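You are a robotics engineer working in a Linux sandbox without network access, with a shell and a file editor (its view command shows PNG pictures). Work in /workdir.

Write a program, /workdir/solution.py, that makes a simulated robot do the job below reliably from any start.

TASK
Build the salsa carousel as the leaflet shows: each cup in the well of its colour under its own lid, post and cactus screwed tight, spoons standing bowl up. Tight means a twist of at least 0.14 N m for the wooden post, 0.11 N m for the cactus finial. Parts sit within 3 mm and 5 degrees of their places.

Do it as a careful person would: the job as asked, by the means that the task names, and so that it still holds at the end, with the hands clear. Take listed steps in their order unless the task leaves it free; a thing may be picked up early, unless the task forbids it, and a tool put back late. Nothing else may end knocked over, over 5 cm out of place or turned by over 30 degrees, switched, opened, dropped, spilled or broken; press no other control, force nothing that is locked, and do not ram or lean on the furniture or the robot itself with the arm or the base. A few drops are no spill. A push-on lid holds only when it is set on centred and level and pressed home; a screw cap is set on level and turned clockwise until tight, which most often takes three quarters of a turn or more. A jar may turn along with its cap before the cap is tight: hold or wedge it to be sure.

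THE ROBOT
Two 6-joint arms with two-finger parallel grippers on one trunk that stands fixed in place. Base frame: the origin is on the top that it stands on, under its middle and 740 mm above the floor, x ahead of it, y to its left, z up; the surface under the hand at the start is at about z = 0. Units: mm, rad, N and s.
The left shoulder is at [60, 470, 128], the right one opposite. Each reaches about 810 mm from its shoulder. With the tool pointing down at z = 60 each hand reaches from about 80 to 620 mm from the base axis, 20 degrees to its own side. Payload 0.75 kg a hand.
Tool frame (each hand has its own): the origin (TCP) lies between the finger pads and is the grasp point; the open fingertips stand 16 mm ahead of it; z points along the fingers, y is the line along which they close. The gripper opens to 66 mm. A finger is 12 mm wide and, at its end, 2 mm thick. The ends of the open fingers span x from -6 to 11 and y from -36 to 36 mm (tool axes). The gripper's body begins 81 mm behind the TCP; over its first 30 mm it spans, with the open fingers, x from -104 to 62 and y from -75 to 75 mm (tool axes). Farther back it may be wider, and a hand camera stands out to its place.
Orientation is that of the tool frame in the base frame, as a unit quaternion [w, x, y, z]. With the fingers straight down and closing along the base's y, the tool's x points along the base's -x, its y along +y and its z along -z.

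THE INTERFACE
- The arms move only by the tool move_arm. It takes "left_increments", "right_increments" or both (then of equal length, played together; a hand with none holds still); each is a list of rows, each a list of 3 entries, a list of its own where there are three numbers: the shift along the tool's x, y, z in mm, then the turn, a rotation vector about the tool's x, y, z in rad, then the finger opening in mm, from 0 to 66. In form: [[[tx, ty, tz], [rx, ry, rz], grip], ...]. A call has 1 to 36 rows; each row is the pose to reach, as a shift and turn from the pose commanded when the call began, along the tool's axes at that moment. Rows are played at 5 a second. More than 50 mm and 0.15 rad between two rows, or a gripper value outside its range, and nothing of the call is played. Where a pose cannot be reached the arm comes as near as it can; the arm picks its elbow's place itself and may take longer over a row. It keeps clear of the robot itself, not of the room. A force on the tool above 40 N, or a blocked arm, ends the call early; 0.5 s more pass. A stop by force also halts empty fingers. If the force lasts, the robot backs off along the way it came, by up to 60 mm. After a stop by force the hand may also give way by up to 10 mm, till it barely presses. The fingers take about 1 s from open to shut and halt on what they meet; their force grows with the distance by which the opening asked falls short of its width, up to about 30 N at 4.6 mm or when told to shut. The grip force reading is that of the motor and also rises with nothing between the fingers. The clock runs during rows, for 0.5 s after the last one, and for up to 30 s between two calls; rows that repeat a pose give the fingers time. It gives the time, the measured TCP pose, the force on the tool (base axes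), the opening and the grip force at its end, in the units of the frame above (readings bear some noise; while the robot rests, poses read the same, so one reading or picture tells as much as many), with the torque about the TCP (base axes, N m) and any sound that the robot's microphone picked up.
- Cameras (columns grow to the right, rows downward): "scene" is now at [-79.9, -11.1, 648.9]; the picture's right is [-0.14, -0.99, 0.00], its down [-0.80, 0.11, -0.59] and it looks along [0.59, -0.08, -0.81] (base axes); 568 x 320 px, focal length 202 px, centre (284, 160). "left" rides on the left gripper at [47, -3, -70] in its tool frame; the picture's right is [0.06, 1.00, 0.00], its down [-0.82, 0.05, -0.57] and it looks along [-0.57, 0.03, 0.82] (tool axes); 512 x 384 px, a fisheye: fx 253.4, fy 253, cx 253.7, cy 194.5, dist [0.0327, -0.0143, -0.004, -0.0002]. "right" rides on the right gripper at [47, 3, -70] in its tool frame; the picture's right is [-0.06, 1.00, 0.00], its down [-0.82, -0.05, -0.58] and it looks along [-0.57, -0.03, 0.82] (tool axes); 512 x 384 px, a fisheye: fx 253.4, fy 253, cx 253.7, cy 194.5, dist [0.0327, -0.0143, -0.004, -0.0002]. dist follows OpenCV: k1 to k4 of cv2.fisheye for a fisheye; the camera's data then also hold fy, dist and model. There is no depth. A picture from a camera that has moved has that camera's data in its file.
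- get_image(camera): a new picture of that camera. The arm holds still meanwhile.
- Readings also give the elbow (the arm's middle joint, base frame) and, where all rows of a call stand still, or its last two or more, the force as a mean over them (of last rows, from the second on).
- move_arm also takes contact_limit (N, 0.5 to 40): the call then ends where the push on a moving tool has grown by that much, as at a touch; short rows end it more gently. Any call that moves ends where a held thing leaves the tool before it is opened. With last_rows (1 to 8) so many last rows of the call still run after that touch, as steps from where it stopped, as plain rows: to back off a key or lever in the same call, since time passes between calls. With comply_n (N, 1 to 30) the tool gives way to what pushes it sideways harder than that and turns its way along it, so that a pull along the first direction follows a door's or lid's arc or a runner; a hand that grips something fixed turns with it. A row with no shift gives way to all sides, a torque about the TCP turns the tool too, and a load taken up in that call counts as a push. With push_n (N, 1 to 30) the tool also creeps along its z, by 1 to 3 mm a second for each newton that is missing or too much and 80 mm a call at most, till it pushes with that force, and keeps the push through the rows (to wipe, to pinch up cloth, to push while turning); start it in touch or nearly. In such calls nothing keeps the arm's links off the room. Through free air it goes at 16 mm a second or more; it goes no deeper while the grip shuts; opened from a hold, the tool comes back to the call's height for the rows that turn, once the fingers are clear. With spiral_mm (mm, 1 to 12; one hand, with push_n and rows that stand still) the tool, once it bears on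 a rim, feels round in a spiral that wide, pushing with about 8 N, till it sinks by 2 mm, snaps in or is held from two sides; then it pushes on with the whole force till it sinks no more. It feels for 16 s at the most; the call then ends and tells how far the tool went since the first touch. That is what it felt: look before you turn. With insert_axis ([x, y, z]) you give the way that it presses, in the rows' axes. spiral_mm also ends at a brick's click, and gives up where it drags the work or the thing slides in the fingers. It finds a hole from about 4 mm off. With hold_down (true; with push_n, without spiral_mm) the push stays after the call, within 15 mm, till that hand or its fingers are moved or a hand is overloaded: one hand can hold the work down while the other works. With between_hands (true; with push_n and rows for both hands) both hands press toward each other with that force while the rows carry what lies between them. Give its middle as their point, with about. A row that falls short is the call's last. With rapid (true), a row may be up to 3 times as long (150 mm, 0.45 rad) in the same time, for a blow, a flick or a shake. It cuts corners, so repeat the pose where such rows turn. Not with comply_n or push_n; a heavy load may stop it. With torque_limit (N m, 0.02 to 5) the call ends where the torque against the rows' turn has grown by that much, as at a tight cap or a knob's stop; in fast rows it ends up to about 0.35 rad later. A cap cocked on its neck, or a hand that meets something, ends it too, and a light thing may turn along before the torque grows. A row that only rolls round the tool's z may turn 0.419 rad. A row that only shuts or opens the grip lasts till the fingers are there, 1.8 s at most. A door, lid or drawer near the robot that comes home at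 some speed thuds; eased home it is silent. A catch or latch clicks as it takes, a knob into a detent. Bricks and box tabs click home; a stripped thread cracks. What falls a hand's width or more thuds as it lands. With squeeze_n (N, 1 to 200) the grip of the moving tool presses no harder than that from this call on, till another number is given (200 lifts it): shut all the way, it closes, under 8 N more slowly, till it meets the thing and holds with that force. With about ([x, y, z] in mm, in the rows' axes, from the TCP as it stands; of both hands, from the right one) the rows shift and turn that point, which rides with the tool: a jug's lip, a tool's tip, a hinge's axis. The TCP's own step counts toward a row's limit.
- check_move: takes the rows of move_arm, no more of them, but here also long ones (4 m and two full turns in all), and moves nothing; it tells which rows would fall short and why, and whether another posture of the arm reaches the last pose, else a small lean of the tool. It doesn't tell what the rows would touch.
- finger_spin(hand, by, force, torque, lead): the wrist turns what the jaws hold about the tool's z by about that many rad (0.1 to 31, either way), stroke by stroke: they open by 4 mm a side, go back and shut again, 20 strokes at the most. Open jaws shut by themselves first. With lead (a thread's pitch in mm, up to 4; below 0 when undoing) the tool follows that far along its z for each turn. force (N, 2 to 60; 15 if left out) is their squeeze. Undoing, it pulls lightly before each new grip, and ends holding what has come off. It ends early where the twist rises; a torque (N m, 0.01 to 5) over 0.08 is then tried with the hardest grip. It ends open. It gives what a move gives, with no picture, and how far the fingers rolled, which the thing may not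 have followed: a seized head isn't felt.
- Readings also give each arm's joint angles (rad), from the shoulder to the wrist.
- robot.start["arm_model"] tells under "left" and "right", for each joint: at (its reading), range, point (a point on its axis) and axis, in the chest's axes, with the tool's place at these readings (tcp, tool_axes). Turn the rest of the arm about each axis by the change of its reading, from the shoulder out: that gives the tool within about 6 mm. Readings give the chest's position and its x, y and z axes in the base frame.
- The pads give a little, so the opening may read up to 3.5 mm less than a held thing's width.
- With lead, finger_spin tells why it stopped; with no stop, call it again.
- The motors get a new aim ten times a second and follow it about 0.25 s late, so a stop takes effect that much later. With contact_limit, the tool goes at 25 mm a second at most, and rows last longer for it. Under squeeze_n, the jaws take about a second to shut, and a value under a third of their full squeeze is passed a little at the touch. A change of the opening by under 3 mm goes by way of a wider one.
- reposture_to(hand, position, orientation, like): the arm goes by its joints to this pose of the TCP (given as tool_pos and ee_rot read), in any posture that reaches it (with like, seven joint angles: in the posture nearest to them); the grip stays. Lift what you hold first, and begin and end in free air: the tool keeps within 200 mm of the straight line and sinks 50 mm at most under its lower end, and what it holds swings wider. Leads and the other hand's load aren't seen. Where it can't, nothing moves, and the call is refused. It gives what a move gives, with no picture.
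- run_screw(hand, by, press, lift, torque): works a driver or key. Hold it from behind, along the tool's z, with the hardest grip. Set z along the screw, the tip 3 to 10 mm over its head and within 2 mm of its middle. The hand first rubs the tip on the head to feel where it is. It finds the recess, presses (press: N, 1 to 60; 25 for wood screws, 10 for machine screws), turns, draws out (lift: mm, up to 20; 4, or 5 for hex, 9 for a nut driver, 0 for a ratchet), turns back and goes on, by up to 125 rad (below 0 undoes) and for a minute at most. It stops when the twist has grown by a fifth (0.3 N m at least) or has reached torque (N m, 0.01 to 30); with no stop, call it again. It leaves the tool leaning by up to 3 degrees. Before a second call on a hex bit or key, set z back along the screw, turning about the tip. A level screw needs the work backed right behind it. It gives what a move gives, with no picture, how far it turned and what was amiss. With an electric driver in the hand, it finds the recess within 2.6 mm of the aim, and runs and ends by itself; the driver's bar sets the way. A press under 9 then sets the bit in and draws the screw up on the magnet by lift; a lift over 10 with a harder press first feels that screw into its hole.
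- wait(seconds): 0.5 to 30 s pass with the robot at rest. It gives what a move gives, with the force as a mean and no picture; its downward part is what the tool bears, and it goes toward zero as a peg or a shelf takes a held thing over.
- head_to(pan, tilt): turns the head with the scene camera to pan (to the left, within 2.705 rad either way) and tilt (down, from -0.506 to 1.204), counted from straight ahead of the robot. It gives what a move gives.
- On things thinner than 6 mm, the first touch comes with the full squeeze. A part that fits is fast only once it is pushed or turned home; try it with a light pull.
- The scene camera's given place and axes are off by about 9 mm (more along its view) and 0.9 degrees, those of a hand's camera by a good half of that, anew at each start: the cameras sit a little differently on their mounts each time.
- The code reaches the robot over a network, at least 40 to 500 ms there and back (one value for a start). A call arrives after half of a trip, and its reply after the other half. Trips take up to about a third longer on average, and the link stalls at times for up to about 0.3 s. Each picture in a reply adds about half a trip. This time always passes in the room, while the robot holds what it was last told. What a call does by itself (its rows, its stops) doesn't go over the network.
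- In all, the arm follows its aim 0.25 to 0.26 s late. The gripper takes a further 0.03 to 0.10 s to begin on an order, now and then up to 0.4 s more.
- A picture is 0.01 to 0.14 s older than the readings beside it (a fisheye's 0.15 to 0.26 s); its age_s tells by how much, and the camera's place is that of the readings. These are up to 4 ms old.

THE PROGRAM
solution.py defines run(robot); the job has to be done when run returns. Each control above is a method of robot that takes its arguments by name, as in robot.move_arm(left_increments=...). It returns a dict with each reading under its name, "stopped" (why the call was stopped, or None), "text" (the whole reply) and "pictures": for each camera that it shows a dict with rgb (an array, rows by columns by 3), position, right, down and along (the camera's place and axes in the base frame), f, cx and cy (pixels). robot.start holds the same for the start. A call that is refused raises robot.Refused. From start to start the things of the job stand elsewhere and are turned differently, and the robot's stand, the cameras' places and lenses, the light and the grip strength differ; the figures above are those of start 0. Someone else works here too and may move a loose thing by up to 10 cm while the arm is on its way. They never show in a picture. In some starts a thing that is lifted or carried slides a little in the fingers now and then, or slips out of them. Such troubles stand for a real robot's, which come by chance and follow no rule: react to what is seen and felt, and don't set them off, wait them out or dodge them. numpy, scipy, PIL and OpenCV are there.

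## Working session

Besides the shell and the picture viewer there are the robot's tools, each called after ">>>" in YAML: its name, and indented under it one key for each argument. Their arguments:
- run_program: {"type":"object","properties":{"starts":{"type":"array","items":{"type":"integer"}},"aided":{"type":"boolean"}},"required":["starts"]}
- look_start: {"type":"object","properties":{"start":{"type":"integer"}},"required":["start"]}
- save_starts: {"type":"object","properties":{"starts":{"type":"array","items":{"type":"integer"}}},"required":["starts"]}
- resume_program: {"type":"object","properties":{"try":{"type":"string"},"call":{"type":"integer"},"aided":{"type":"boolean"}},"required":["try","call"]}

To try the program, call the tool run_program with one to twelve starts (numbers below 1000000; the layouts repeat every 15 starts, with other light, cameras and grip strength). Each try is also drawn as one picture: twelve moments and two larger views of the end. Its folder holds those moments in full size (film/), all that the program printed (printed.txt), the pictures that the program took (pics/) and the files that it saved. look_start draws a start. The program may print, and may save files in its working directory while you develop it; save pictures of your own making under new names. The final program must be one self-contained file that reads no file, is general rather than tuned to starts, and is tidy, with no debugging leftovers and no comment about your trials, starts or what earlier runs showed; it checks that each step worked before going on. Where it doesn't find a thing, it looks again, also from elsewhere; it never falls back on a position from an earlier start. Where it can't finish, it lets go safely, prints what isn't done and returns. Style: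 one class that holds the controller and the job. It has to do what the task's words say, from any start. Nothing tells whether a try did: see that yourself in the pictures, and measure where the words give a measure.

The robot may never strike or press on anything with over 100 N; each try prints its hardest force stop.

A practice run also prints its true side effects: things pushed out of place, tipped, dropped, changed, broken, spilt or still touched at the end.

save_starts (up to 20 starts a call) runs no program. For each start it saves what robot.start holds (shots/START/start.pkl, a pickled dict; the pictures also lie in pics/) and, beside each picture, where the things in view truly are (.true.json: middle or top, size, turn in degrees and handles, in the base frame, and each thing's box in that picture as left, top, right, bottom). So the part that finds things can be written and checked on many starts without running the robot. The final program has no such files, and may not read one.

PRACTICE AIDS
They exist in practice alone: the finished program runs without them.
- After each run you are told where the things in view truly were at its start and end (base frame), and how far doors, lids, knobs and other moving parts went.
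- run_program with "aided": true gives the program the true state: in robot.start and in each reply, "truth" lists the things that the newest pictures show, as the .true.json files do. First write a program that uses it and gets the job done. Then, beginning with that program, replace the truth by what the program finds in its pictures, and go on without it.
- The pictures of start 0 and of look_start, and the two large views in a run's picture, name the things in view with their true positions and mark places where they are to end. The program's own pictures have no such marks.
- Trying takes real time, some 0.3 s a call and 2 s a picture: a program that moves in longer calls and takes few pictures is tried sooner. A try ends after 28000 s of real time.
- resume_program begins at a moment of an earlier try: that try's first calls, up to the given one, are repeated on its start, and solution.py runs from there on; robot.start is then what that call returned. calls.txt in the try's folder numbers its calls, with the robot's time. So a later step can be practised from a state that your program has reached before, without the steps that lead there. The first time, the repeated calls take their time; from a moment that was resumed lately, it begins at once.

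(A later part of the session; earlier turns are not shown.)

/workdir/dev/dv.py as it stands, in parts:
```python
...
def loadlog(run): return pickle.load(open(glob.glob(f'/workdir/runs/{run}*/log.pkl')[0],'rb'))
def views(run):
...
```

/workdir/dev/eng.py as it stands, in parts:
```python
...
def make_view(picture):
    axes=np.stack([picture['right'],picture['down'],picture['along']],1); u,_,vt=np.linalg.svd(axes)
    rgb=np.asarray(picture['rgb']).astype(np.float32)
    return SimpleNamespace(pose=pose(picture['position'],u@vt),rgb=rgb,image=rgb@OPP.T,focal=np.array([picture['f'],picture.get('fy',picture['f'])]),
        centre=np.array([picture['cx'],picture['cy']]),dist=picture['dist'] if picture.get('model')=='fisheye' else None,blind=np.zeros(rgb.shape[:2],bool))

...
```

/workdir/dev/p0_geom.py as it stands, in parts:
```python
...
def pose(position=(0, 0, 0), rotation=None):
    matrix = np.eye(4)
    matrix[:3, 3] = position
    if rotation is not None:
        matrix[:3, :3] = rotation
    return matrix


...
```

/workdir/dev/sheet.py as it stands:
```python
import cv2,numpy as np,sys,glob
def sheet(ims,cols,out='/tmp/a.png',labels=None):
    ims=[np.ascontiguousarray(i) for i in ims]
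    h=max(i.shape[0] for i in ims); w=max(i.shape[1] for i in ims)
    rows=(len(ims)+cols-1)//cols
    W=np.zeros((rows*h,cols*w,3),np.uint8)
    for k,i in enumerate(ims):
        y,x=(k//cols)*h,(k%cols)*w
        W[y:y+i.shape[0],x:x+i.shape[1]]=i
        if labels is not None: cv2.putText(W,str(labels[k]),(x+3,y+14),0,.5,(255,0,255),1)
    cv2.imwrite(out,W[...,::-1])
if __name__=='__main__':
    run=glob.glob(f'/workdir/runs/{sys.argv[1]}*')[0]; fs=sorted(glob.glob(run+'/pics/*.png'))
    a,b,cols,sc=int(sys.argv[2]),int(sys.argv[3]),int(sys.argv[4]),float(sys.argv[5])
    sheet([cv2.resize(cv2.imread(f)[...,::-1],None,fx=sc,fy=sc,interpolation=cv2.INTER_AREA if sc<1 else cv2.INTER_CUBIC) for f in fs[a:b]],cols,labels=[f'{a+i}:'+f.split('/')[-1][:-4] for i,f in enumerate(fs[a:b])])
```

>>> run_program:
  starts: [17,18,19,20,21,22,23,24,25,26,27,28]
  aided: true

```text
start 17: the program ran to its end; ended at 8 s after 6 calls; force stops 0; side effects: none; picture: runs/007_start17/film.png
truly, at the start (base frame, mm): carousel foot middle [260.0, 58.0, 39.0], turned -175.0 degrees; glide ring middle [427.0, 167.0, 4.0], turned 9.0 degrees; brass collar middle [364.0, 461.0, 4.0], turned -101.0 degrees; wooden turntable middle [245.0, 272.0, 17.0], turned 85.0 degrees; red salsa cup middle [117.0, -318.0, 23.0], turned 85.0 degrees; red cup lid middle [313.0, -311.0, 14.0], turned -122.0 degrees; yellow salsa cup middle [209.0, -178.0, 23.0], turned -19.0 degrees; yellow cup lid middle [46.0, -141.0, 14.0], turned 80.0 degrees; blue salsa cup middle [343.0, -454.0, 23.0], turned 13.0 degrees; blue cup lid middle [433.0, -30.0, 14.0], turned -167.0 degrees; green salsa cup middle [210.0, -338.0, 23.0], turned 33.0 degrees; green cup lid middle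 [111.0, 39.0, 14.0], turned 3.0 degrees; salsa spoon middle [435.0, -118.0, 66.0], turned -96.0 degrees; salsa spoon middle [430.0, -168.0, 66.0], turned -96.0 degrees; salsa spoon middle [424.0, -218.0, 66.0], turned -96.0 degrees; salsa spoon middle [419.0, -268.0, 66.0], turned -96.0 degrees
truly, at the end (base frame, mm): carousel foot middle [260.0, 58.0, 39.0], turned -175.0 degrees; glide ring middle [427.0, 167.0, 4.0], turned 9.0 degrees; brass collar middle [364.0, 461.0, 4.0], turned -101.0 degrees; wooden turntable middle [245.0, 272.0, 17.0], turned 85.0 degrees; red salsa cup middle [117.0, -318.0, 23.0], turned 85.0 degrees; red cup lid middle [313.0, -311.0, 14.0], turned -122.0 degrees; yellow salsa cup middle [209.0, -178.0, 23.0], turned -19.0 degrees; yellow cup lid middle [46.0, -141.0, 14.0], turned 80.0 degrees; blue salsa cup middle [343.0, -454.0, 23.0], turned 13.0 degrees; blue cup lid middle [433.0, -30.0, 14.0], turned -167.0 degrees; green salsa cup middle [210.0, -338.0, 23.0], turned 33.0 degrees; green cup lid middle [111.0, 39.0, 14.0], turned 3.0 degrees; salsa spoon middle [435.0, -118.0, 66.0], turned -96.0 degrees; salsa spoon middle [430.0, -168.0, 66.0], turned -96.0 degrees; salsa spoon middle [424.0, -218.0, 66.0], turned -96.0 degrees; salsa spoon middle [419.0, -268.0, 66.0], turned -96.0 degrees
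left [330. 470. 250.] err [-0.5  0.6 -1.2] [-0.9  0.5  0.3] None []
right [ 330. -470.  250.] err [ 2.4  0.  -1.3] [ 0.2  0.2 -0.3] None []

start 18: the program ran to its end; ended at 8 s after 6 calls; force stops 0; side effects: none; picture: runs/007_start18/film.png
truly, at the start (base frame, mm): carousel foot middle [180.0, 29.0, 39.0], turned -80.0 degrees; glide ring middle [308.0, 205.0, 4.0], turned 100.0 degrees; brass collar middle [233.0, 362.0, 4.0], turned -147.0 degrees; wooden turntable middle [42.0, 251.0, 17.0], turned -82.0 degrees; red salsa cup middle [468.0, -318.0, 23.0], turned 94.0 degrees; red cup lid middle [252.0, -200.0, 14.0], turned 72.0 degrees; yellow salsa cup middle [316.0, -93.0, 23.0], turned -4.0 degrees; yellow cup lid middle [201.0, -306.0, 14.0], turned 65.0 degrees; blue salsa cup middle [91.0, -110.0, 23.0], turned 130.0 degrees; blue cup lid middle [322.0, 11.0, 14.0], turned 38.0 degrees; green salsa cup middle [240.0, -434.0, 23.0], turned 7.0 degrees; green cup lid middle [95.0, -330.0, 14.0], turned 151.0 degrees; salsa spoon middle [395.0, -122.0, 66.0], turned -91.0 degrees; salsa spoon middle [395.0, -172.0, 66.0], turned -91.0 degrees; salsa spoon middle [394.0, -222.0, 66.0], turned -91.0 degrees; salsa spoon middle [393.0, -272.0, 66.0], turned -91.0 degrees
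truly, at the end (base frame, mm): carousel foot middle [180.0, 29.0, 39.0], turned -80.0 degrees; glide ring middle [308.0, 205.0, 4.0], turned 100.0 degrees; brass collar middle [233.0, 362.0, 4.0], turned -147.0 degrees; wooden turntable middle [42.0, 251.0, 17.0], turned -82.0 degrees; red salsa cup middle [468.0, -318.0, 23.0], turned 94.0 degrees; red cup lid middle [252.0, -200.0, 14.0], turned 72.0 degrees; yellow salsa cup middle [316.0, -93.0, 23.0], turned -4.0 degrees; yellow cup lid middle [201.0, -306.0, 14.0], turned 65.0 degrees; blue salsa cup middle [91.0, -110.0, 23.0], turned 130.0 degrees; blue cup lid middle [322.0, 11.0, 14.0], turned 38.0 degrees; green salsa cup middle [240.0, -434.0, 23.0], turned 7.0 degrees; green cup lid middle [95.0, -330.0, 14.0], turned 151.0 degrees; salsa spoon middle [395.0, -122.0, 66.0], turned -91.0 degrees; salsa spoon middle [395.0, -172.0, 66.0], turned -91.0 degrees; salsa spoon middle [394.0, -222.0, 66.0], turned -91.0 degrees; salsa spoon middle [393.0, -272.0, 66.0], turned -91.0 degrees
left [330. 470. 250.] err [ 0.5 -0.4 -3.9] [-0.6  0.   0.2] None []
right [ 330. -470.  250.] err [-0.5 -0.5 -4. ] [ 0.6  0.5 -0.3] None []

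start 19: the program ran to its end; ended at 7 s after 6 calls; force stops 0; side effects: none; picture: runs/007_start19/film.png
truly, at the start (base frame, mm): carousel foot middle [409.0, 6.0, 39.0], turned -170.0 degrees; glide ring middle [267.0, 403.0, 4.0], turned -63.0 degrees; brass collar middle [312.0, 262.0, 4.0], turned -152.0 degrees; wooden turntable middle [124.0, 206.0, 17.0], turned -108.0 degrees; red salsa cup middle [204.0, -430.0, 23.0], turned 175.0 degrees; red cup lid middle [247.0, -106.0, 14.0], turned 117.0 degrees; yellow salsa cup middle [228.0, 6.0, 23.0], turned -141.0 degrees; yellow cup lid middle [322.0, -495.0, 14.0], turned -77.0 degrees; blue salsa cup middle [480.0, -382.0, 23.0], turned 23.0 degrees; blue cup lid middle [290.0, -254.0, 14.0], turned -171.0 degrees; green salsa cup middle [187.0, -214.0, 23.0], turned -169.0 degrees; green cup lid middle [119.0, -80.0, 14.0], turned 79.0 degrees; salsa spoon middle [375.0, -179.0, 66.0], turned -82.0 degrees; salsa spoon middle [382.0, -229.0, 66.0], turned -82.0 degrees; salsa spoon middle [389.0, -278.0, 66.0], turned -82.0 degrees; salsa spoon middle [396.0, -328.0, 66.0], turned -82.0 degrees
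truly, at the end (base frame, mm): carousel foot middle [409.0, 6.0, 39.0], turned -170.0 degrees; glide ring middle [267.0, 403.0, 4.0], turned -63.0 degrees; brass collar middle [312.0, 262.0, 4.0], turned -152.0 degrees; wooden turntable middle [124.0, 206.0, 17.0], turned -108.0 degrees; red salsa cup middle [204.0, -430.0, 23.0], turned 175.0 degrees; red cup lid middle [247.0, -106.0, 14.0], turned 117.0 degrees; yellow salsa cup middle [228.0, 6.0, 23.0], turned -141.0 degrees; yellow cup lid middle [322.0, -495.0, 14.0], turned -77.0 degrees; blue salsa cup middle [480.0, -382.0, 23.0], turned 23.0 degrees; blue cup lid middle [290.0, -254.0, 14.0], turned -171.0 degrees; green salsa cup middle [187.0, -214.0, 23.0], turned -169.0 degrees; green cup lid middle [119.0, -80.0, 14.0], turned 79.0 degrees; salsa spoon middle [375.0, -179.0, 66.0], turned -82.0 degrees; salsa spoon middle [382.0, -229.0, 66.0], turned -82.0 degrees; salsa spoon middle [389.0, -278.0, 66.0], turned -82.0 degrees; salsa spoon middle [396.0, -328.0, 66.0], turned -82.0 degrees
left [330. 470. 250.] err [ 1.2  1.6 -0.4] [-1.   0.3  0.1] None []
right [ 330. -470.  250.] err [-0.8  2.8  0.2] [ 0.2  0.5 -0.1] None []

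start 20: the program ran to its end; ended at 7 s after 6 calls; force stops 0; side effects: none; picture: runs/007_start20/film.png
truly, at the start (base frame, mm): carousel foot middle [310.0, 28.0, 39.0], turned -89.0 degrees; glide ring middle [399.0, 318.0, 4.0], turned -144.0 degrees; brass collar middle [254.0, 422.0, 4.0], turned -113.0 degrees; wooden turntable middle [126.0, 255.0, 17.0], turned 162.0 degrees; red salsa cup middle [235.0, -340.0, 23.0], turned 157.0 degrees; red cup lid middle [506.0, -357.0, 14.0], turned 151.0 degrees; yellow salsa cup middle [139.0, 36.0, 23.0], turned -120.0 degrees; yellow cup lid middle [23.0, -260.0, 14.0], turned 168.0 degrees; blue salsa cup middle [399.0, -438.0, 23.0], turned -165.0 degrees; blue cup lid middle [446.0, 56.0, 14.0], turned 81.0 degrees; green salsa cup middle [158.0, -114.0, 23.0], turned 77.0 degrees; green cup lid middle [200.0, -254.0, 14.0], turned -165.0 degrees; salsa spoon middle [344.0, -163.0, 66.0], turned -75.0 degrees; salsa spoon middle [357.0, -212.0, 66.0], turned -75.0 degrees; salsa spoon middle [370.0, -260.0, 66.0], turned -75.0 degrees; salsa spoon middle [382.0, -308.0, 66.0], turned -75.0 degrees
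truly, at the end (base frame, mm): carousel foot middle [310.0, 28.0, 39.0], turned -89.0 degrees; glide ring middle [399.0, 318.0, 4.0], turned -144.0 degrees; brass collar middle [254.0, 422.0, 4.0], turned -113.0 degrees; wooden turntable middle [126.0, 255.0, 17.0], turned 162.0 degrees; red salsa cup middle [235.0, -340.0, 23.0], turned 157.0 degrees; red cup lid middle [506.0, -357.0, 14.0], turned 151.0 degrees; yellow salsa cup middle [139.0, 36.0, 23.0], turned -120.0 degrees; yellow cup lid middle [23.0, -260.0, 14.0], turned 168.0 degrees; blue salsa cup middle [399.0, -438.0, 23.0], turned -165.0 degrees; blue cup lid middle [446.0, 56.0, 14.0], turned 81.0 degrees; green salsa cup middle [158.0, -114.0, 23.0], turned 77.0 degrees; green cup lid middle [200.0, -254.0, 14.0], turned -165.0 degrees; salsa spoon middle [344.0, -163.0, 66.0], turned -75.0 degrees; salsa spoon middle [357.0, -212.0, 66.0], turned -75.0 degrees; salsa spoon middle [370.0, -260.0, 66.0], turned -75.0 degrees; salsa spoon middle [382.0, -308.0, 66.0], turned -75.0 degrees
left [330. 470. 250.] err [ 3.4 -0.1 -2.3] [-0.6  0.2  0.1] None []
right [ 330. -470.  250.] err [-0.3 -0.9 -1.8] [ 0.6  0.3 -0.3] None []

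start 21: the program ran to its end; ended at 7 s after 6 calls; force stops 0; side effects: none; picture: runs/007_start21/film.png
truly, at the start (base frame, mm): carousel foot middle [387.0, 79.0, 39.0], turned -76.0 degrees; glide ring middle [244.0, 109.0, 4.0], turned 115.0 degrees; brass collar middle [324.0, 536.0, 4.0], turned -66.0 degrees; wooden turntable middle [282.0, 326.0, 17.0], turned -60.0 degrees; red salsa cup middle [51.0, -203.0, 23.0], turned 18.0 degrees; red cup lid middle [139.0, 89.0, 14.0], turned 141.0 degrees; yellow salsa cup middle [246.0, -26.0, 23.0], turned -50.0 degrees; yellow cup lid middle [167.0, -317.0, 14.0], turned -103.0 degrees; blue salsa cup middle [521.0, -217.0, 23.0], turned -99.0 degrees; blue cup lid middle [239.0, -184.0, 14.0], turned 30.0 degrees; green salsa cup middle [322.0, -437.0, 23.0], turned -34.0 degrees; green cup lid middle [365.0, -79.0, 14.0], turned -167.0 degrees; salsa spoon middle [376.0, -179.0, 66.0], turned -100.0 degrees; salsa spoon middle [367.0, -229.0, 66.0], turned -100.0 degrees; salsa spoon middle [359.0, -278.0, 66.0], turned -100.0 degrees; salsa spoon middle [351.0, -327.0, 66.0], turned -100.0 degrees
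truly, at the end (base frame, mm): carousel foot middle [387.0, 79.0, 39.0], turned -76.0 degrees; glide ring middle [244.0, 109.0, 4.0], turned 115.0 degrees; brass collar middle [324.0, 536.0, 4.0], turned -66.0 degrees; wooden turntable middle [282.0, 326.0, 17.0], turned -60.0 degrees; red salsa cup middle [51.0, -203.0, 23.0], turned 18.0 degrees; red cup lid middle [139.0, 89.0, 14.0], turned 141.0 degrees; yellow salsa cup middle [246.0, -26.0, 23.0], turned -50.0 degrees; yellow cup lid middle [167.0, -317.0, 14.0], turned -103.0 degrees; blue salsa cup middle [521.0, -217.0, 23.0], turned -99.0 degrees; blue cup lid middle [239.0, -184.0, 14.0], turned 30.0 degrees; green salsa cup middle [322.0, -437.0, 23.0], turned -34.0 degrees; green cup lid middle [365.0, -79.0, 14.0], turned -167.0 degrees; salsa spoon middle [376.0, -179.0, 66.0], turned -100.0 degrees; salsa spoon middle [367.0, -229.0, 66.0], turned -100.0 degrees; salsa spoon middle [359.0, -278.0, 66.0], turned -100.0 degrees; salsa spoon middle [351.0, -327.0, 66.0], turned -100.0 degrees
left [330. 470. 250.] err [ 1.   0.  -2.5] [-0.6  0.5  0. ] None []
right [ 330. -470.  250.] err [ 1.3  0.3 -1.9] [ 0.6  0.1 -0.3] None []

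start 22: the program ran to its end; ended at 6 s after 6 calls; force stops 0; side effects: none; picture: runs/007_start22/film.png
truly, at the start (base frame, mm): carousel foot middle [295.0, 60.0, 39.0], turned -90.0 degrees; glide ring middle [264.0, 550.0, 4.0], turned -117.0 degrees; brass collar middle [515.0, 483.0, 4.0], turned -11.0 degrees; wooden turntable middle [252.0, 318.0, 17.0], turned 16.0 degrees; red salsa cup middle [122.0, 59.0, 23.0], turned 151.0 degrees; red cup lid middle [430.0, -10.0, 14.0], turned 134.0 degrees; yellow salsa cup middle [306.0, -414.0, 23.0], turned 84.0 degrees; yellow cup lid middle [64.0, -145.0, 14.0], turned 19.0 degrees; blue salsa cup middle [24.0, -281.0, 23.0], turned 94.0 degrees; blue cup lid middle [345.0, -69.0, 14.0], turned 94.0 degrees; green salsa cup middle [242.0, -327.0, 23.0], turned 71.0 degrees; green cup lid middle [237.0, -181.0, 14.0], turned 59.0 degrees; salsa spoon middle [362.0, -160.0, 66.0], turned -85.0 degrees; salsa spoon middle [367.0, -210.0, 66.0], turned -85.0 degrees; salsa spoon middle [371.0, -260.0, 66.0], turned -85.0 degrees; salsa spoon middle [376.0, -309.0, 66.0], turned -85.0 degrees
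truly, at the end (base frame, mm): carousel foot middle [295.0, 60.0, 39.0], turned -90.0 degrees; glide ring middle [264.0, 550.0, 4.0], turned -117.0 degrees; brass collar middle [515.0, 483.0, 4.0], turned -11.0 degrees; wooden turntable middle [252.0, 318.0, 17.0], turned 16.0 degrees; red salsa cup middle [122.0, 59.0, 23.0], turned 151.0 degrees; red cup lid middle [430.0, -10.0, 14.0], turned 134.0 degrees; yellow salsa cup middle [306.0, -414.0, 23.0], turned 84.0 degrees; yellow cup lid middle [64.0, -145.0, 14.0], turned 19.0 degrees; blue salsa cup middle [24.0, -281.0, 23.0], turned 94.0 degrees; blue cup lid middle [345.0, -69.0, 14.0], turned 94.0 degrees; green salsa cup middle [242.0, -327.0, 23.0], turned 71.0 degrees; green cup lid middle [237.0, -181.0, 14.0], turned 59.0 degrees; salsa spoon middle [362.0, -160.0, 66.0], turned -85.0 degrees; salsa spoon middle [367.0, -210.0, 66.0], turned -85.0 degrees; salsa spoon middle [371.0, -260.0, 66.0], turned -85.0 degrees; salsa spoon middle [376.0, -309.0, 66.0], turned -85.0 degrees
left [330. 470. 250.] err [ 0.3 -1.  -1.6] [-0.5  0.5  0. ] None []
right [ 330. -470.  250.] err [ 0.3 -2.  -3.9] [ 0.9  0.5 -0.2] None []

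start 23: the program ran to its end; ended at 8 s after 6 calls; force stops 0; side effects: none; picture: runs/007_start23/film.png
truly, at the start (base frame, mm): carousel foot middle [281.0, -23.0, 39.0], turned -100.0 degrees; glide ring middle [438.0, 65.0, 4.0], turned 15.0 degrees; brass collar middle [243.0, 422.0, 4.0], turned -72.0 degrees; wooden turntable middle [220.0, 199.0, 17.0], turned 97.0 degrees; red salsa cup middle [195.0, -346.0, 23.0], turned -147.0 degrees; red cup lid middle [405.0, -545.0, 14.0], turned 12.0 degrees; yellow salsa cup middle [290.0, -403.0, 23.0], turned -151.0 degrees; yellow cup lid middle [258.0, -510.0, 14.0], turned -1.0 degrees; blue salsa cup middle [572.0, -312.0, 23.0], turned 22.0 degrees; blue cup lid middle [100.0, -34.0, 14.0], turned -66.0 degrees; green salsa cup middle [424.0, -99.0, 23.0], turned -91.0 degrees; green cup lid middle [150.0, -116.0, 14.0], turned 178.0 degrees; salsa spoon middle [409.0, -215.0, 66.0], turned -101.0 degrees; salsa spoon middle [399.0, -264.0, 66.0], turned -101.0 degrees; salsa spoon middle [390.0, -313.0, 66.0], turned -101.0 degrees; salsa spoon middle [380.0, -362.0, 66.0], turned -101.0 degrees
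truly, at the end (base frame, mm): carousel foot middle [281.0, -23.0, 39.0], turned -100.0 degrees; glide ring middle [438.0, 65.0, 4.0], turned 15.0 degrees; brass collar middle [243.0, 422.0, 4.0], turned -72.0 degrees; wooden turntable middle [220.0, 199.0, 17.0], turned 97.0 degrees; red salsa cup middle [195.0, -346.0, 23.0], turned -147.0 degrees; red cup lid middle [405.0, -545.0, 14.0], turned 12.0 degrees; yellow salsa cup middle [290.0, -403.0, 23.0], turned -151.0 degrees; yellow cup lid middle [258.0, -510.0, 14.0], turned -1.0 degrees; blue salsa cup middle [572.0, -312.0, 23.0], turned 22.0 degrees; blue cup lid middle [100.0, -34.0, 14.0], turned -66.0 degrees; green salsa cup middle [424.0, -99.0, 23.0], turned -91.0 degrees; green cup lid middle [150.0, -116.0, 14.0], turned 178.0 degrees; salsa spoon middle [409.0, -215.0, 66.0], turned -101.0 degrees; salsa spoon middle [399.0, -264.0, 66.0], turned -101.0 degrees; salsa spoon middle [390.0, -313.0, 66.0], turned -101.0 degrees; salsa spoon middle [380.0, -362.0, 66.0], turned -101.0 degrees
left [330. 470. 250.] err [-0.9  0.1 -2.4] [-0.8  0.7  0. ] None []
right [ 330. -470.  250.] err [ 0.7  0.2 -0.6] [0.3 0.5 0. ] None []

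start 24: the program ran to its end; ended at 4 s after 6 calls; force stops 0; side effects: none; picture: runs/007_start24/film.png
truly, at the start (base frame, mm): carousel foot middle [297.0, -16.0, 39.0], turned 166.0 degrees; glide ring middle [562.0, 288.0, 4.0], turned 180.0 degrees; brass collar middle [311.0, 356.0, 4.0], turned 86.0 degrees; wooden turntable middle [119.0, 264.0, 17.0], turned -125.0 degrees; red salsa cup middle [320.0, -407.0, 23.0], turned 82.0 degrees; red cup lid middle [319.0, -281.0, 14.0], turned 98.0 degrees; yellow salsa cup middle [133.0, -146.0, 23.0], turned -28.0 degrees; yellow cup lid middle [321.0, -524.0, 14.0], turned -63.0 degrees; blue salsa cup middle [205.0, -558.0, 23.0], turned 133.0 degrees; blue cup lid middle [24.0, -184.0, 14.0], turned 91.0 degrees; green salsa cup middle [303.0, -184.0, 23.0], turned -70.0 degrees; green cup lid middle [531.0, -308.0, 14.0], turned -121.0 degrees; salsa spoon middle [405.0, -235.0, 66.0], turned -90.0 degrees; salsa spoon middle [405.0, -285.0, 66.0], turned -90.0 degrees; salsa spoon middle [405.0, -335.0, 66.0], turned -90.0 degrees; salsa spoon middle [405.0, -385.0, 66.0], turned -90.0 degrees
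truly, at the end (base frame, mm): carousel foot middle [297.0, -16.0, 39.0], turned 166.0 degrees; glide ring middle [562.0, 288.0, 4.0], turned 180.0 degrees; brass collar middle [311.0, 356.0, 4.0], turned 86.0 degrees; wooden turntable middle [119.0, 264.0, 17.0], turned -125.0 degrees; red salsa cup middle [320.0, -407.0, 23.0], turned 82.0 degrees; red cup lid middle [319.0, -281.0, 14.0], turned 98.0 degrees; yellow salsa cup middle [133.0, -146.0, 23.0], turned -28.0 degrees; yellow cup lid middle [321.0, -524.0, 14.0], turned -63.0 degrees; blue salsa cup middle [205.0, -558.0, 23.0], turned 133.0 degrees; blue cup lid middle [24.0, -184.0, 14.0], turned 91.0 degrees; green salsa cup middle [303.0, -184.0, 23.0], turned -70.0 degrees; green cup lid middle [531.0, -308.0, 14.0], turned -121.0 degrees; salsa spoon middle [405.0, -235.0, 66.0], turned -90.0 degrees; salsa spoon middle [405.0, -285.0, 66.0], turned -90.0 degrees; salsa spoon middle [405.0, -335.0, 66.0], turned -90.0 degrees; salsa spoon middle [405.0, -385.0, 66.0], turned -90.0 degrees
left [330. 470. 250.] err [ 0.9 -0.2 -1.5] [ 0.1  0.2 -0.2] None []
right [ 330. -470.  250.] err [-1.9  1.  -1.4] [ 0.1  0.7 -0.1] None []

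start 25: the program ran to its end; ended at 7 s after 6 calls; force stops 0; side effects: none; picture: runs/007_start25/film.png
truly, at the start (base frame, mm): carousel foot middle [283.0, -44.0, 39.0], turned -87.0 degrees; glide ring middle [460.0, -31.0, 4.0], turned 175.0 degrees; brass collar middle [396.0, 481.0, 4.0], turned 61.0 degrees; wooden turntable middle [168.0, 191.0, 17.0], turned -24.0 degrees; red salsa cup middle [310.0, -323.0, 23.0], turned -159.0 degrees; red cup lid middle [350.0, -521.0, 14.0], turned 106.0 degrees; yellow salsa cup middle [24.0, -203.0, 23.0], turned 118.0 degrees; yellow cup lid middle [189.0, -556.0, 14.0], turned -82.0 degrees; blue salsa cup middle [146.0, -232.0, 23.0], turned -77.0 degrees; blue cup lid middle [98.0, -4.0, 14.0], turned -107.0 degrees; green salsa cup middle [425.0, -114.0, 23.0], turned -59.0 degrees; green cup lid middle [563.0, -389.0, 14.0], turned -56.0 degrees; salsa spoon middle [427.0, -228.0, 66.0], turned -101.0 degrees; salsa spoon middle [417.0, -277.0, 66.0], turned -101.0 degrees; salsa spoon middle [407.0, -326.0, 66.0], turned -101.0 degrees; salsa spoon middle [397.0, -375.0, 66.0], turned -101.0 degrees
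truly, at the end (base frame, mm): carousel foot middle [283.0, -44.0, 39.0], turned -87.0 degrees; glide ring middle [460.0, -31.0, 4.0], turned 175.0 degrees; brass collar middle [396.0, 481.0, 4.0], turned 61.0 degrees; wooden turntable middle [168.0, 191.0, 17.0], turned -24.0 degrees; red salsa cup middle [310.0, -323.0, 23.0], turned -159.0 degrees; red cup lid middle [350.0, -521.0, 14.0], turned 106.0 degrees; yellow salsa cup middle [24.0, -203.0, 23.0], turned 118.0 degrees; yellow cup lid middle [189.0, -556.0, 14.0], turned -82.0 degrees; blue salsa cup middle [146.0, -232.0, 23.0], turned -77.0 degrees; blue cup lid middle [98.0, -4.0, 14.0], turned -107.0 degrees; green salsa cup middle [425.0, -114.0, 23.0], turned -59.0 degrees; green cup lid middle [563.0, -389.0, 14.0], turned -56.0 degrees; salsa spoon middle [427.0, -228.0, 66.0], turned -101.0 degrees; salsa spoon middle [417.0, -277.0, 66.0], turned -101.0 degrees; salsa spoon middle [407.0, -326.0, 66.0], turned -101.0 degrees; salsa spoon middle [397.0, -375.0, 66.0], turned -101.0 degrees
left [330. 470. 250.] err [-0.3  1.4 -3.1] [-0.9  0.   0.1] None []
right [ 330. -470.  250.] err [3.4 0.3 0.8] [0.  0.2 0.2] None []

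start 26: the program ran to its end; ended at 7 s after 6 calls; force stops 0; side effects: none; picture: runs/007_start26/film.png
truly, at the start (base frame, mm): carousel foot middle [380.0, 68.0, 39.0], turned 173.0 degrees; glide ring middle [554.0, 389.0, 4.0], turned 133.0 degrees; brass collar middle [332.0, 408.0, 4.0], turned 55.0 degrees; wooden turntable middle [184.0, 269.0, 17.0], turned -88.0 degrees; red salsa cup middle [219.0, -216.0, 23.0], turned 13.0 degrees; red cup lid middle [19.0, -96.0, 14.0], turned 166.0 degrees; yellow salsa cup middle [112.0, 65.0, 23.0], turned 78.0 degrees; yellow cup lid middle [423.0, -420.0, 14.0], turned 144.0 degrees; blue salsa cup middle [317.0, -175.0, 23.0], turned -48.0 degrees; blue cup lid middle [237.0, -74.0, 14.0], turned -104.0 degrees; green salsa cup middle [96.0, -312.0, 23.0], turned -80.0 degrees; green cup lid middle [286.0, -346.0, 14.0], turned 150.0 degrees; salsa spoon middle [424.0, -99.0, 66.0], turned -97.0 degrees; salsa spoon middle [418.0, -149.0, 66.0], turned -97.0 degrees; salsa spoon middle [412.0, -199.0, 66.0], turned -97.0 degrees; salsa spoon middle [407.0, -248.0, 66.0], turned -97.0 degrees
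truly, at the end (base frame, mm): carousel foot middle [380.0, 68.0, 39.0], turned 173.0 degrees; glide ring middle [554.0, 389.0, 4.0], turned 133.0 degrees; brass collar middle [332.0, 408.0, 4.0], turned 55.0 degrees; wooden turntable middle [184.0, 269.0, 17.0], turned -88.0 degrees; red salsa cup middle [219.0, -216.0, 23.0], turned 13.0 degrees; red cup lid middle [19.0, -96.0, 14.0], turned 166.0 degrees; yellow salsa cup middle [112.0, 65.0, 23.0], turned 78.0 degrees; yellow cup lid middle [423.0, -420.0, 14.0], turned 144.0 degrees; blue salsa cup middle [317.0, -175.0, 23.0], turned -48.0 degrees; blue cup lid middle [237.0, -74.0, 14.0], turned -104.0 degrees; green salsa cup middle [96.0, -312.0, 23.0], turned -80.0 degrees; green cup lid middle [286.0, -346.0, 14.0], turned 150.0 degrees; salsa spoon middle [424.0, -99.0, 66.0], turned -97.0 degrees; salsa spoon middle [418.0, -149.0, 66.0], turned -97.0 degrees; salsa spoon middle [412.0, -199.0, 66.0], turned -97.0 degrees; salsa spoon middle [407.0, -248.0, 66.0], turned -97.0 degrees
left [330. 470. 250.] err [ 1.3 -2.7 -1.6] [-0.3  0.5 -0.1] None []
right [ 330. -470.  250.] err [ 3.  -2.5 -1.5] [ 0.7  0.3 -0.3] None []

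start 27: the program ran to its end; ended at 8 s after 6 calls; force stops 0; side effects: none; picture: runs/007_start27/film.png
truly, at the start (base frame, mm): carousel foot middle [277.0, -53.0, 39.0], turned -97.0 degrees; glide ring middle [400.0, 88.0, 4.0], turned -65.0 degrees; brass collar middle [354.0, 475.0, 4.0], turned 174.0 degrees; wooden turntable middle [159.0, 160.0, 17.0], turned -91.0 degrees; red salsa cup middle [339.0, -459.0, 23.0], turned 165.0 degrees; red cup lid middle [429.0, -111.0, 14.0], turned 1.0 degrees; yellow salsa cup middle [236.0, -202.0, 23.0], turned 174.0 degrees; yellow cup lid middle [219.0, -454.0, 14.0], turned -171.0 degrees; blue salsa cup middle [86.0, -323.0, 23.0], turned 95.0 degrees; blue cup lid middle [516.0, -268.0, 14.0], turned -13.0 degrees; green salsa cup middle [124.0, -112.0, 23.0], turned 93.0 degrees; green cup lid middle [404.0, -571.0, 14.0], turned 19.0 degrees; salsa spoon middle [397.0, -233.0, 66.0], turned -94.0 degrees; salsa spoon middle [393.0, -282.0, 66.0], turned -94.0 degrees; salsa spoon middle [390.0, -332.0, 66.0], turned -94.0 degrees; salsa spoon middle [387.0, -382.0, 66.0], turned -94.0 degrees
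truly, at the end (base frame, mm): carousel foot middle [277.0, -53.0, 39.0], turned -97.0 degrees; glide ring middle [400.0, 88.0, 4.0], turned -65.0 degrees; brass collar middle [354.0, 475.0, 4.0], turned 174.0 degrees; wooden turntable middle [159.0, 160.0, 17.0], turned -91.0 degrees; red salsa cup middle [339.0, -459.0, 23.0], turned 165.0 degrees; red cup lid middle [429.0, -111.0, 14.0], turned 1.0 degrees; yellow salsa cup middle [236.0, -202.0, 23.0], turned 174.0 degrees; yellow cup lid middle [219.0, -454.0, 14.0], turned -171.0 degrees; blue salsa cup middle [86.0, -323.0, 23.0], turned 95.0 degrees; blue cup lid middle [516.0, -268.0, 14.0], turned -13.0 degrees; green salsa cup middle [124.0, -112.0, 23.0], turned 93.0 degrees; green cup lid middle [404.0, -571.0, 14.0], turned 19.0 degrees; salsa spoon middle [397.0, -233.0, 66.0], turned -94.0 degrees; salsa spoon middle [393.0, -282.0, 66.0], turned -94.0 degrees; salsa spoon middle [390.0, -332.0, 66.0], turned -94.0 degrees; salsa spoon middle [387.0, -382.0, 66.0], turned -94.0 degrees
left [330. 470. 250.] err [ 2.4  2.7 -5.6] [-0.9  0.2  0.1] None []
right [ 330. -470.  250.] err [-1.6  0.6  1.1] [0.1 0.  0. ] None []

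start 28: the program ran to its end; ended at 7 s after 6 calls; force stops 0; side effects: none; picture: runs/007_start28/film.png
truly, at the start (base frame, mm): carousel foot middle [147.0, 132.0, 39.0], turned 118.0 degrees; glide ring middle [560.0, 341.0, 4.0], turned -49.0 degrees; brass collar middle [397.0, 590.0, 4.0], turned 17.0 degrees; wooden turntable middle [270.0, 422.0, 17.0], turned -173.0 degrees; red salsa cup middle [310.0, 55.0, 23.0], turned -92.0 degrees; red cup lid middle [171.0, -309.0, 14.0], turned -88.0 degrees; yellow salsa cup middle [60.0, -318.0, 23.0], turned -146.0 degrees; yellow cup lid middle [355.0, -430.0, 14.0], turned 59.0 degrees; blue salsa cup middle [205.0, -467.0, 23.0], turned 169.0 degrees; blue cup lid middle [180.0, -42.0, 14.0], turned 60.0 degrees; green salsa cup middle [271.0, -292.0, 23.0], turned -83.0 degrees; green cup lid middle [493.0, -260.0, 14.0], turned 106.0 degrees; salsa spoon middle [384.0, -125.0, 66.0], turned -101.0 degrees; salsa spoon middle [375.0, -174.0, 66.0], turned -101.0 degrees; salsa spoon middle [365.0, -223.0, 66.0], turned -101.0 degrees; salsa spoon middle [356.0, -272.0, 66.0], turned -101.0 degrees
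truly, at the end (base frame, mm): carousel foot middle [147.0, 132.0, 39.0], turned 118.0 degrees; glide ring middle [560.0, 341.0, 4.0], turned -49.0 degrees; brass collar middle [397.0, 590.0, 4.0], turned 17.0 degrees; wooden turntable middle [270.0, 422.0, 17.0], turned -173.0 degrees; red salsa cup middle [310.0, 55.0, 23.0], turned -92.0 degrees; red cup lid middle [171.0, -309.0, 14.0], turned -88.0 degrees; yellow salsa cup middle [60.0, -318.0, 23.0], turned -146.0 degrees; yellow cup lid middle [355.0, -430.0, 14.0], turned 59.0 degrees; blue salsa cup middle [205.0, -467.0, 23.0], turned 169.0 degrees; blue cup lid middle [180.0, -42.0, 14.0], turned 60.0 degrees; green salsa cup middle [271.0, -292.0, 23.0], turned -83.0 degrees; green cup lid middle [493.0, -260.0, 14.0], turned 106.0 degrees; salsa spoon middle [384.0, -125.0, 66.0], turned -101.0 degrees; salsa spoon middle [375.0, -174.0, 66.0], turned -101.0 degrees; salsa spoon middle [365.0, -223.0, 66.0], turned -101.0 degrees; salsa spoon middle [356.0, -272.0, 66.0], turned -101.0 degrees
left [330. 470. 250.] err [ 1.  -0.4 -3.4] [-0.5  0.3  0.3] None []
right [ 330. -470.  250.] err [ 2.  -1.2 -3.2] [ 0.7  0.3 -0.1] None []
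```

```bash
ls -lt --time-style=full-iso /workdir/runs/*/log.pkl | head -12
```

```text
-rw-r--r-- 1 agent agent  3478110 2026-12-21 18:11:23.027405007 +0000 /workdir/runs/007_start28/log.pkl
-rw-r--r-- 1 agent agent  3478092 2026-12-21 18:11:23.008730584 +0000 /workdir/runs/007_start27/log.pkl
-rw-r--r-- 1 agent agent  3478085 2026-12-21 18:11:21.379515021 +0000 /workdir/runs/007_start22/log.pkl
-rw-r--r-- 1 agent agent  3478096 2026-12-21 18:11:19.595359410 +0000 /workdir/runs/007_start20/log.pkl
-rw-r--r-- 1 agent agent  3478104 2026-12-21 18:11:03.483397166 +0000 /workdir/runs/007_start17/log.pkl
-rw-r--r-- 1 agent agent  3478090 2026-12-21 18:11:02.396221255 +0000 /workdir/runs/007_start23/log.pkl
-rw-r--r-- 1 agent agent  3478107 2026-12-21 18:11:01.679430068 +0000 /workdir/runs/007_start18/log.pkl
-rw-r--r-- 1 agent agent  3478099 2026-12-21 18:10:56.323445317 +0000 /workdir/runs/007_start24/log.pkl
-rw-r--r-- 1 agent agent  3478082 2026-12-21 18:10:44.985174834 +0000 /workdir/runs/007_start25/log.pkl
-rw-r--r-- 1 agent agent  3478102 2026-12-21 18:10:41.225455084 +0000 /workdir/runs/007_start26/log.pkl
-rw-r--r-- 1 agent agent  3478106 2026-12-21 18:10:41.043358081 +0000 /workdir/runs/007_start21/log.pkl
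-rw-r--r-- 1 agent agent  3478109 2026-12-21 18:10:40.304807389 +0000 /workdir/runs/007_start19/log.pkl
```

```bash
cd /workdir/dev; python3 - <<'E'
from dv import *
ims=[]
for s in (17,19,20,25,27,28):
    vs=views(f'007_start{s}') if False else [make_view(e[2]) for e in loadlog(f'007_start{s}') if e[0]=='pic']
    ims.append(cv2.resize(vs[0].rgb.astype(np.uint8),None,fx=1.7,fy=1.7,interpolation=cv2.INTER_CUBIC)); print(vs[0].focal,vs[0].pose[:3,3])
sheet(ims,2)
E
```

```text
[235.6 235.6] [-83.3   0.1 644.1]
[248. 248.] [-83.6  -0.1 643.9]
[206.1 206.1] [-83.5   0.1 643.9]
[233.3 233.3] [-83.5  -0.  644.1]
[263.8 263.8] [-83.5  -0.1 643.9]
[192.2 192.2] [-83.4  -0.1 644. ]
```

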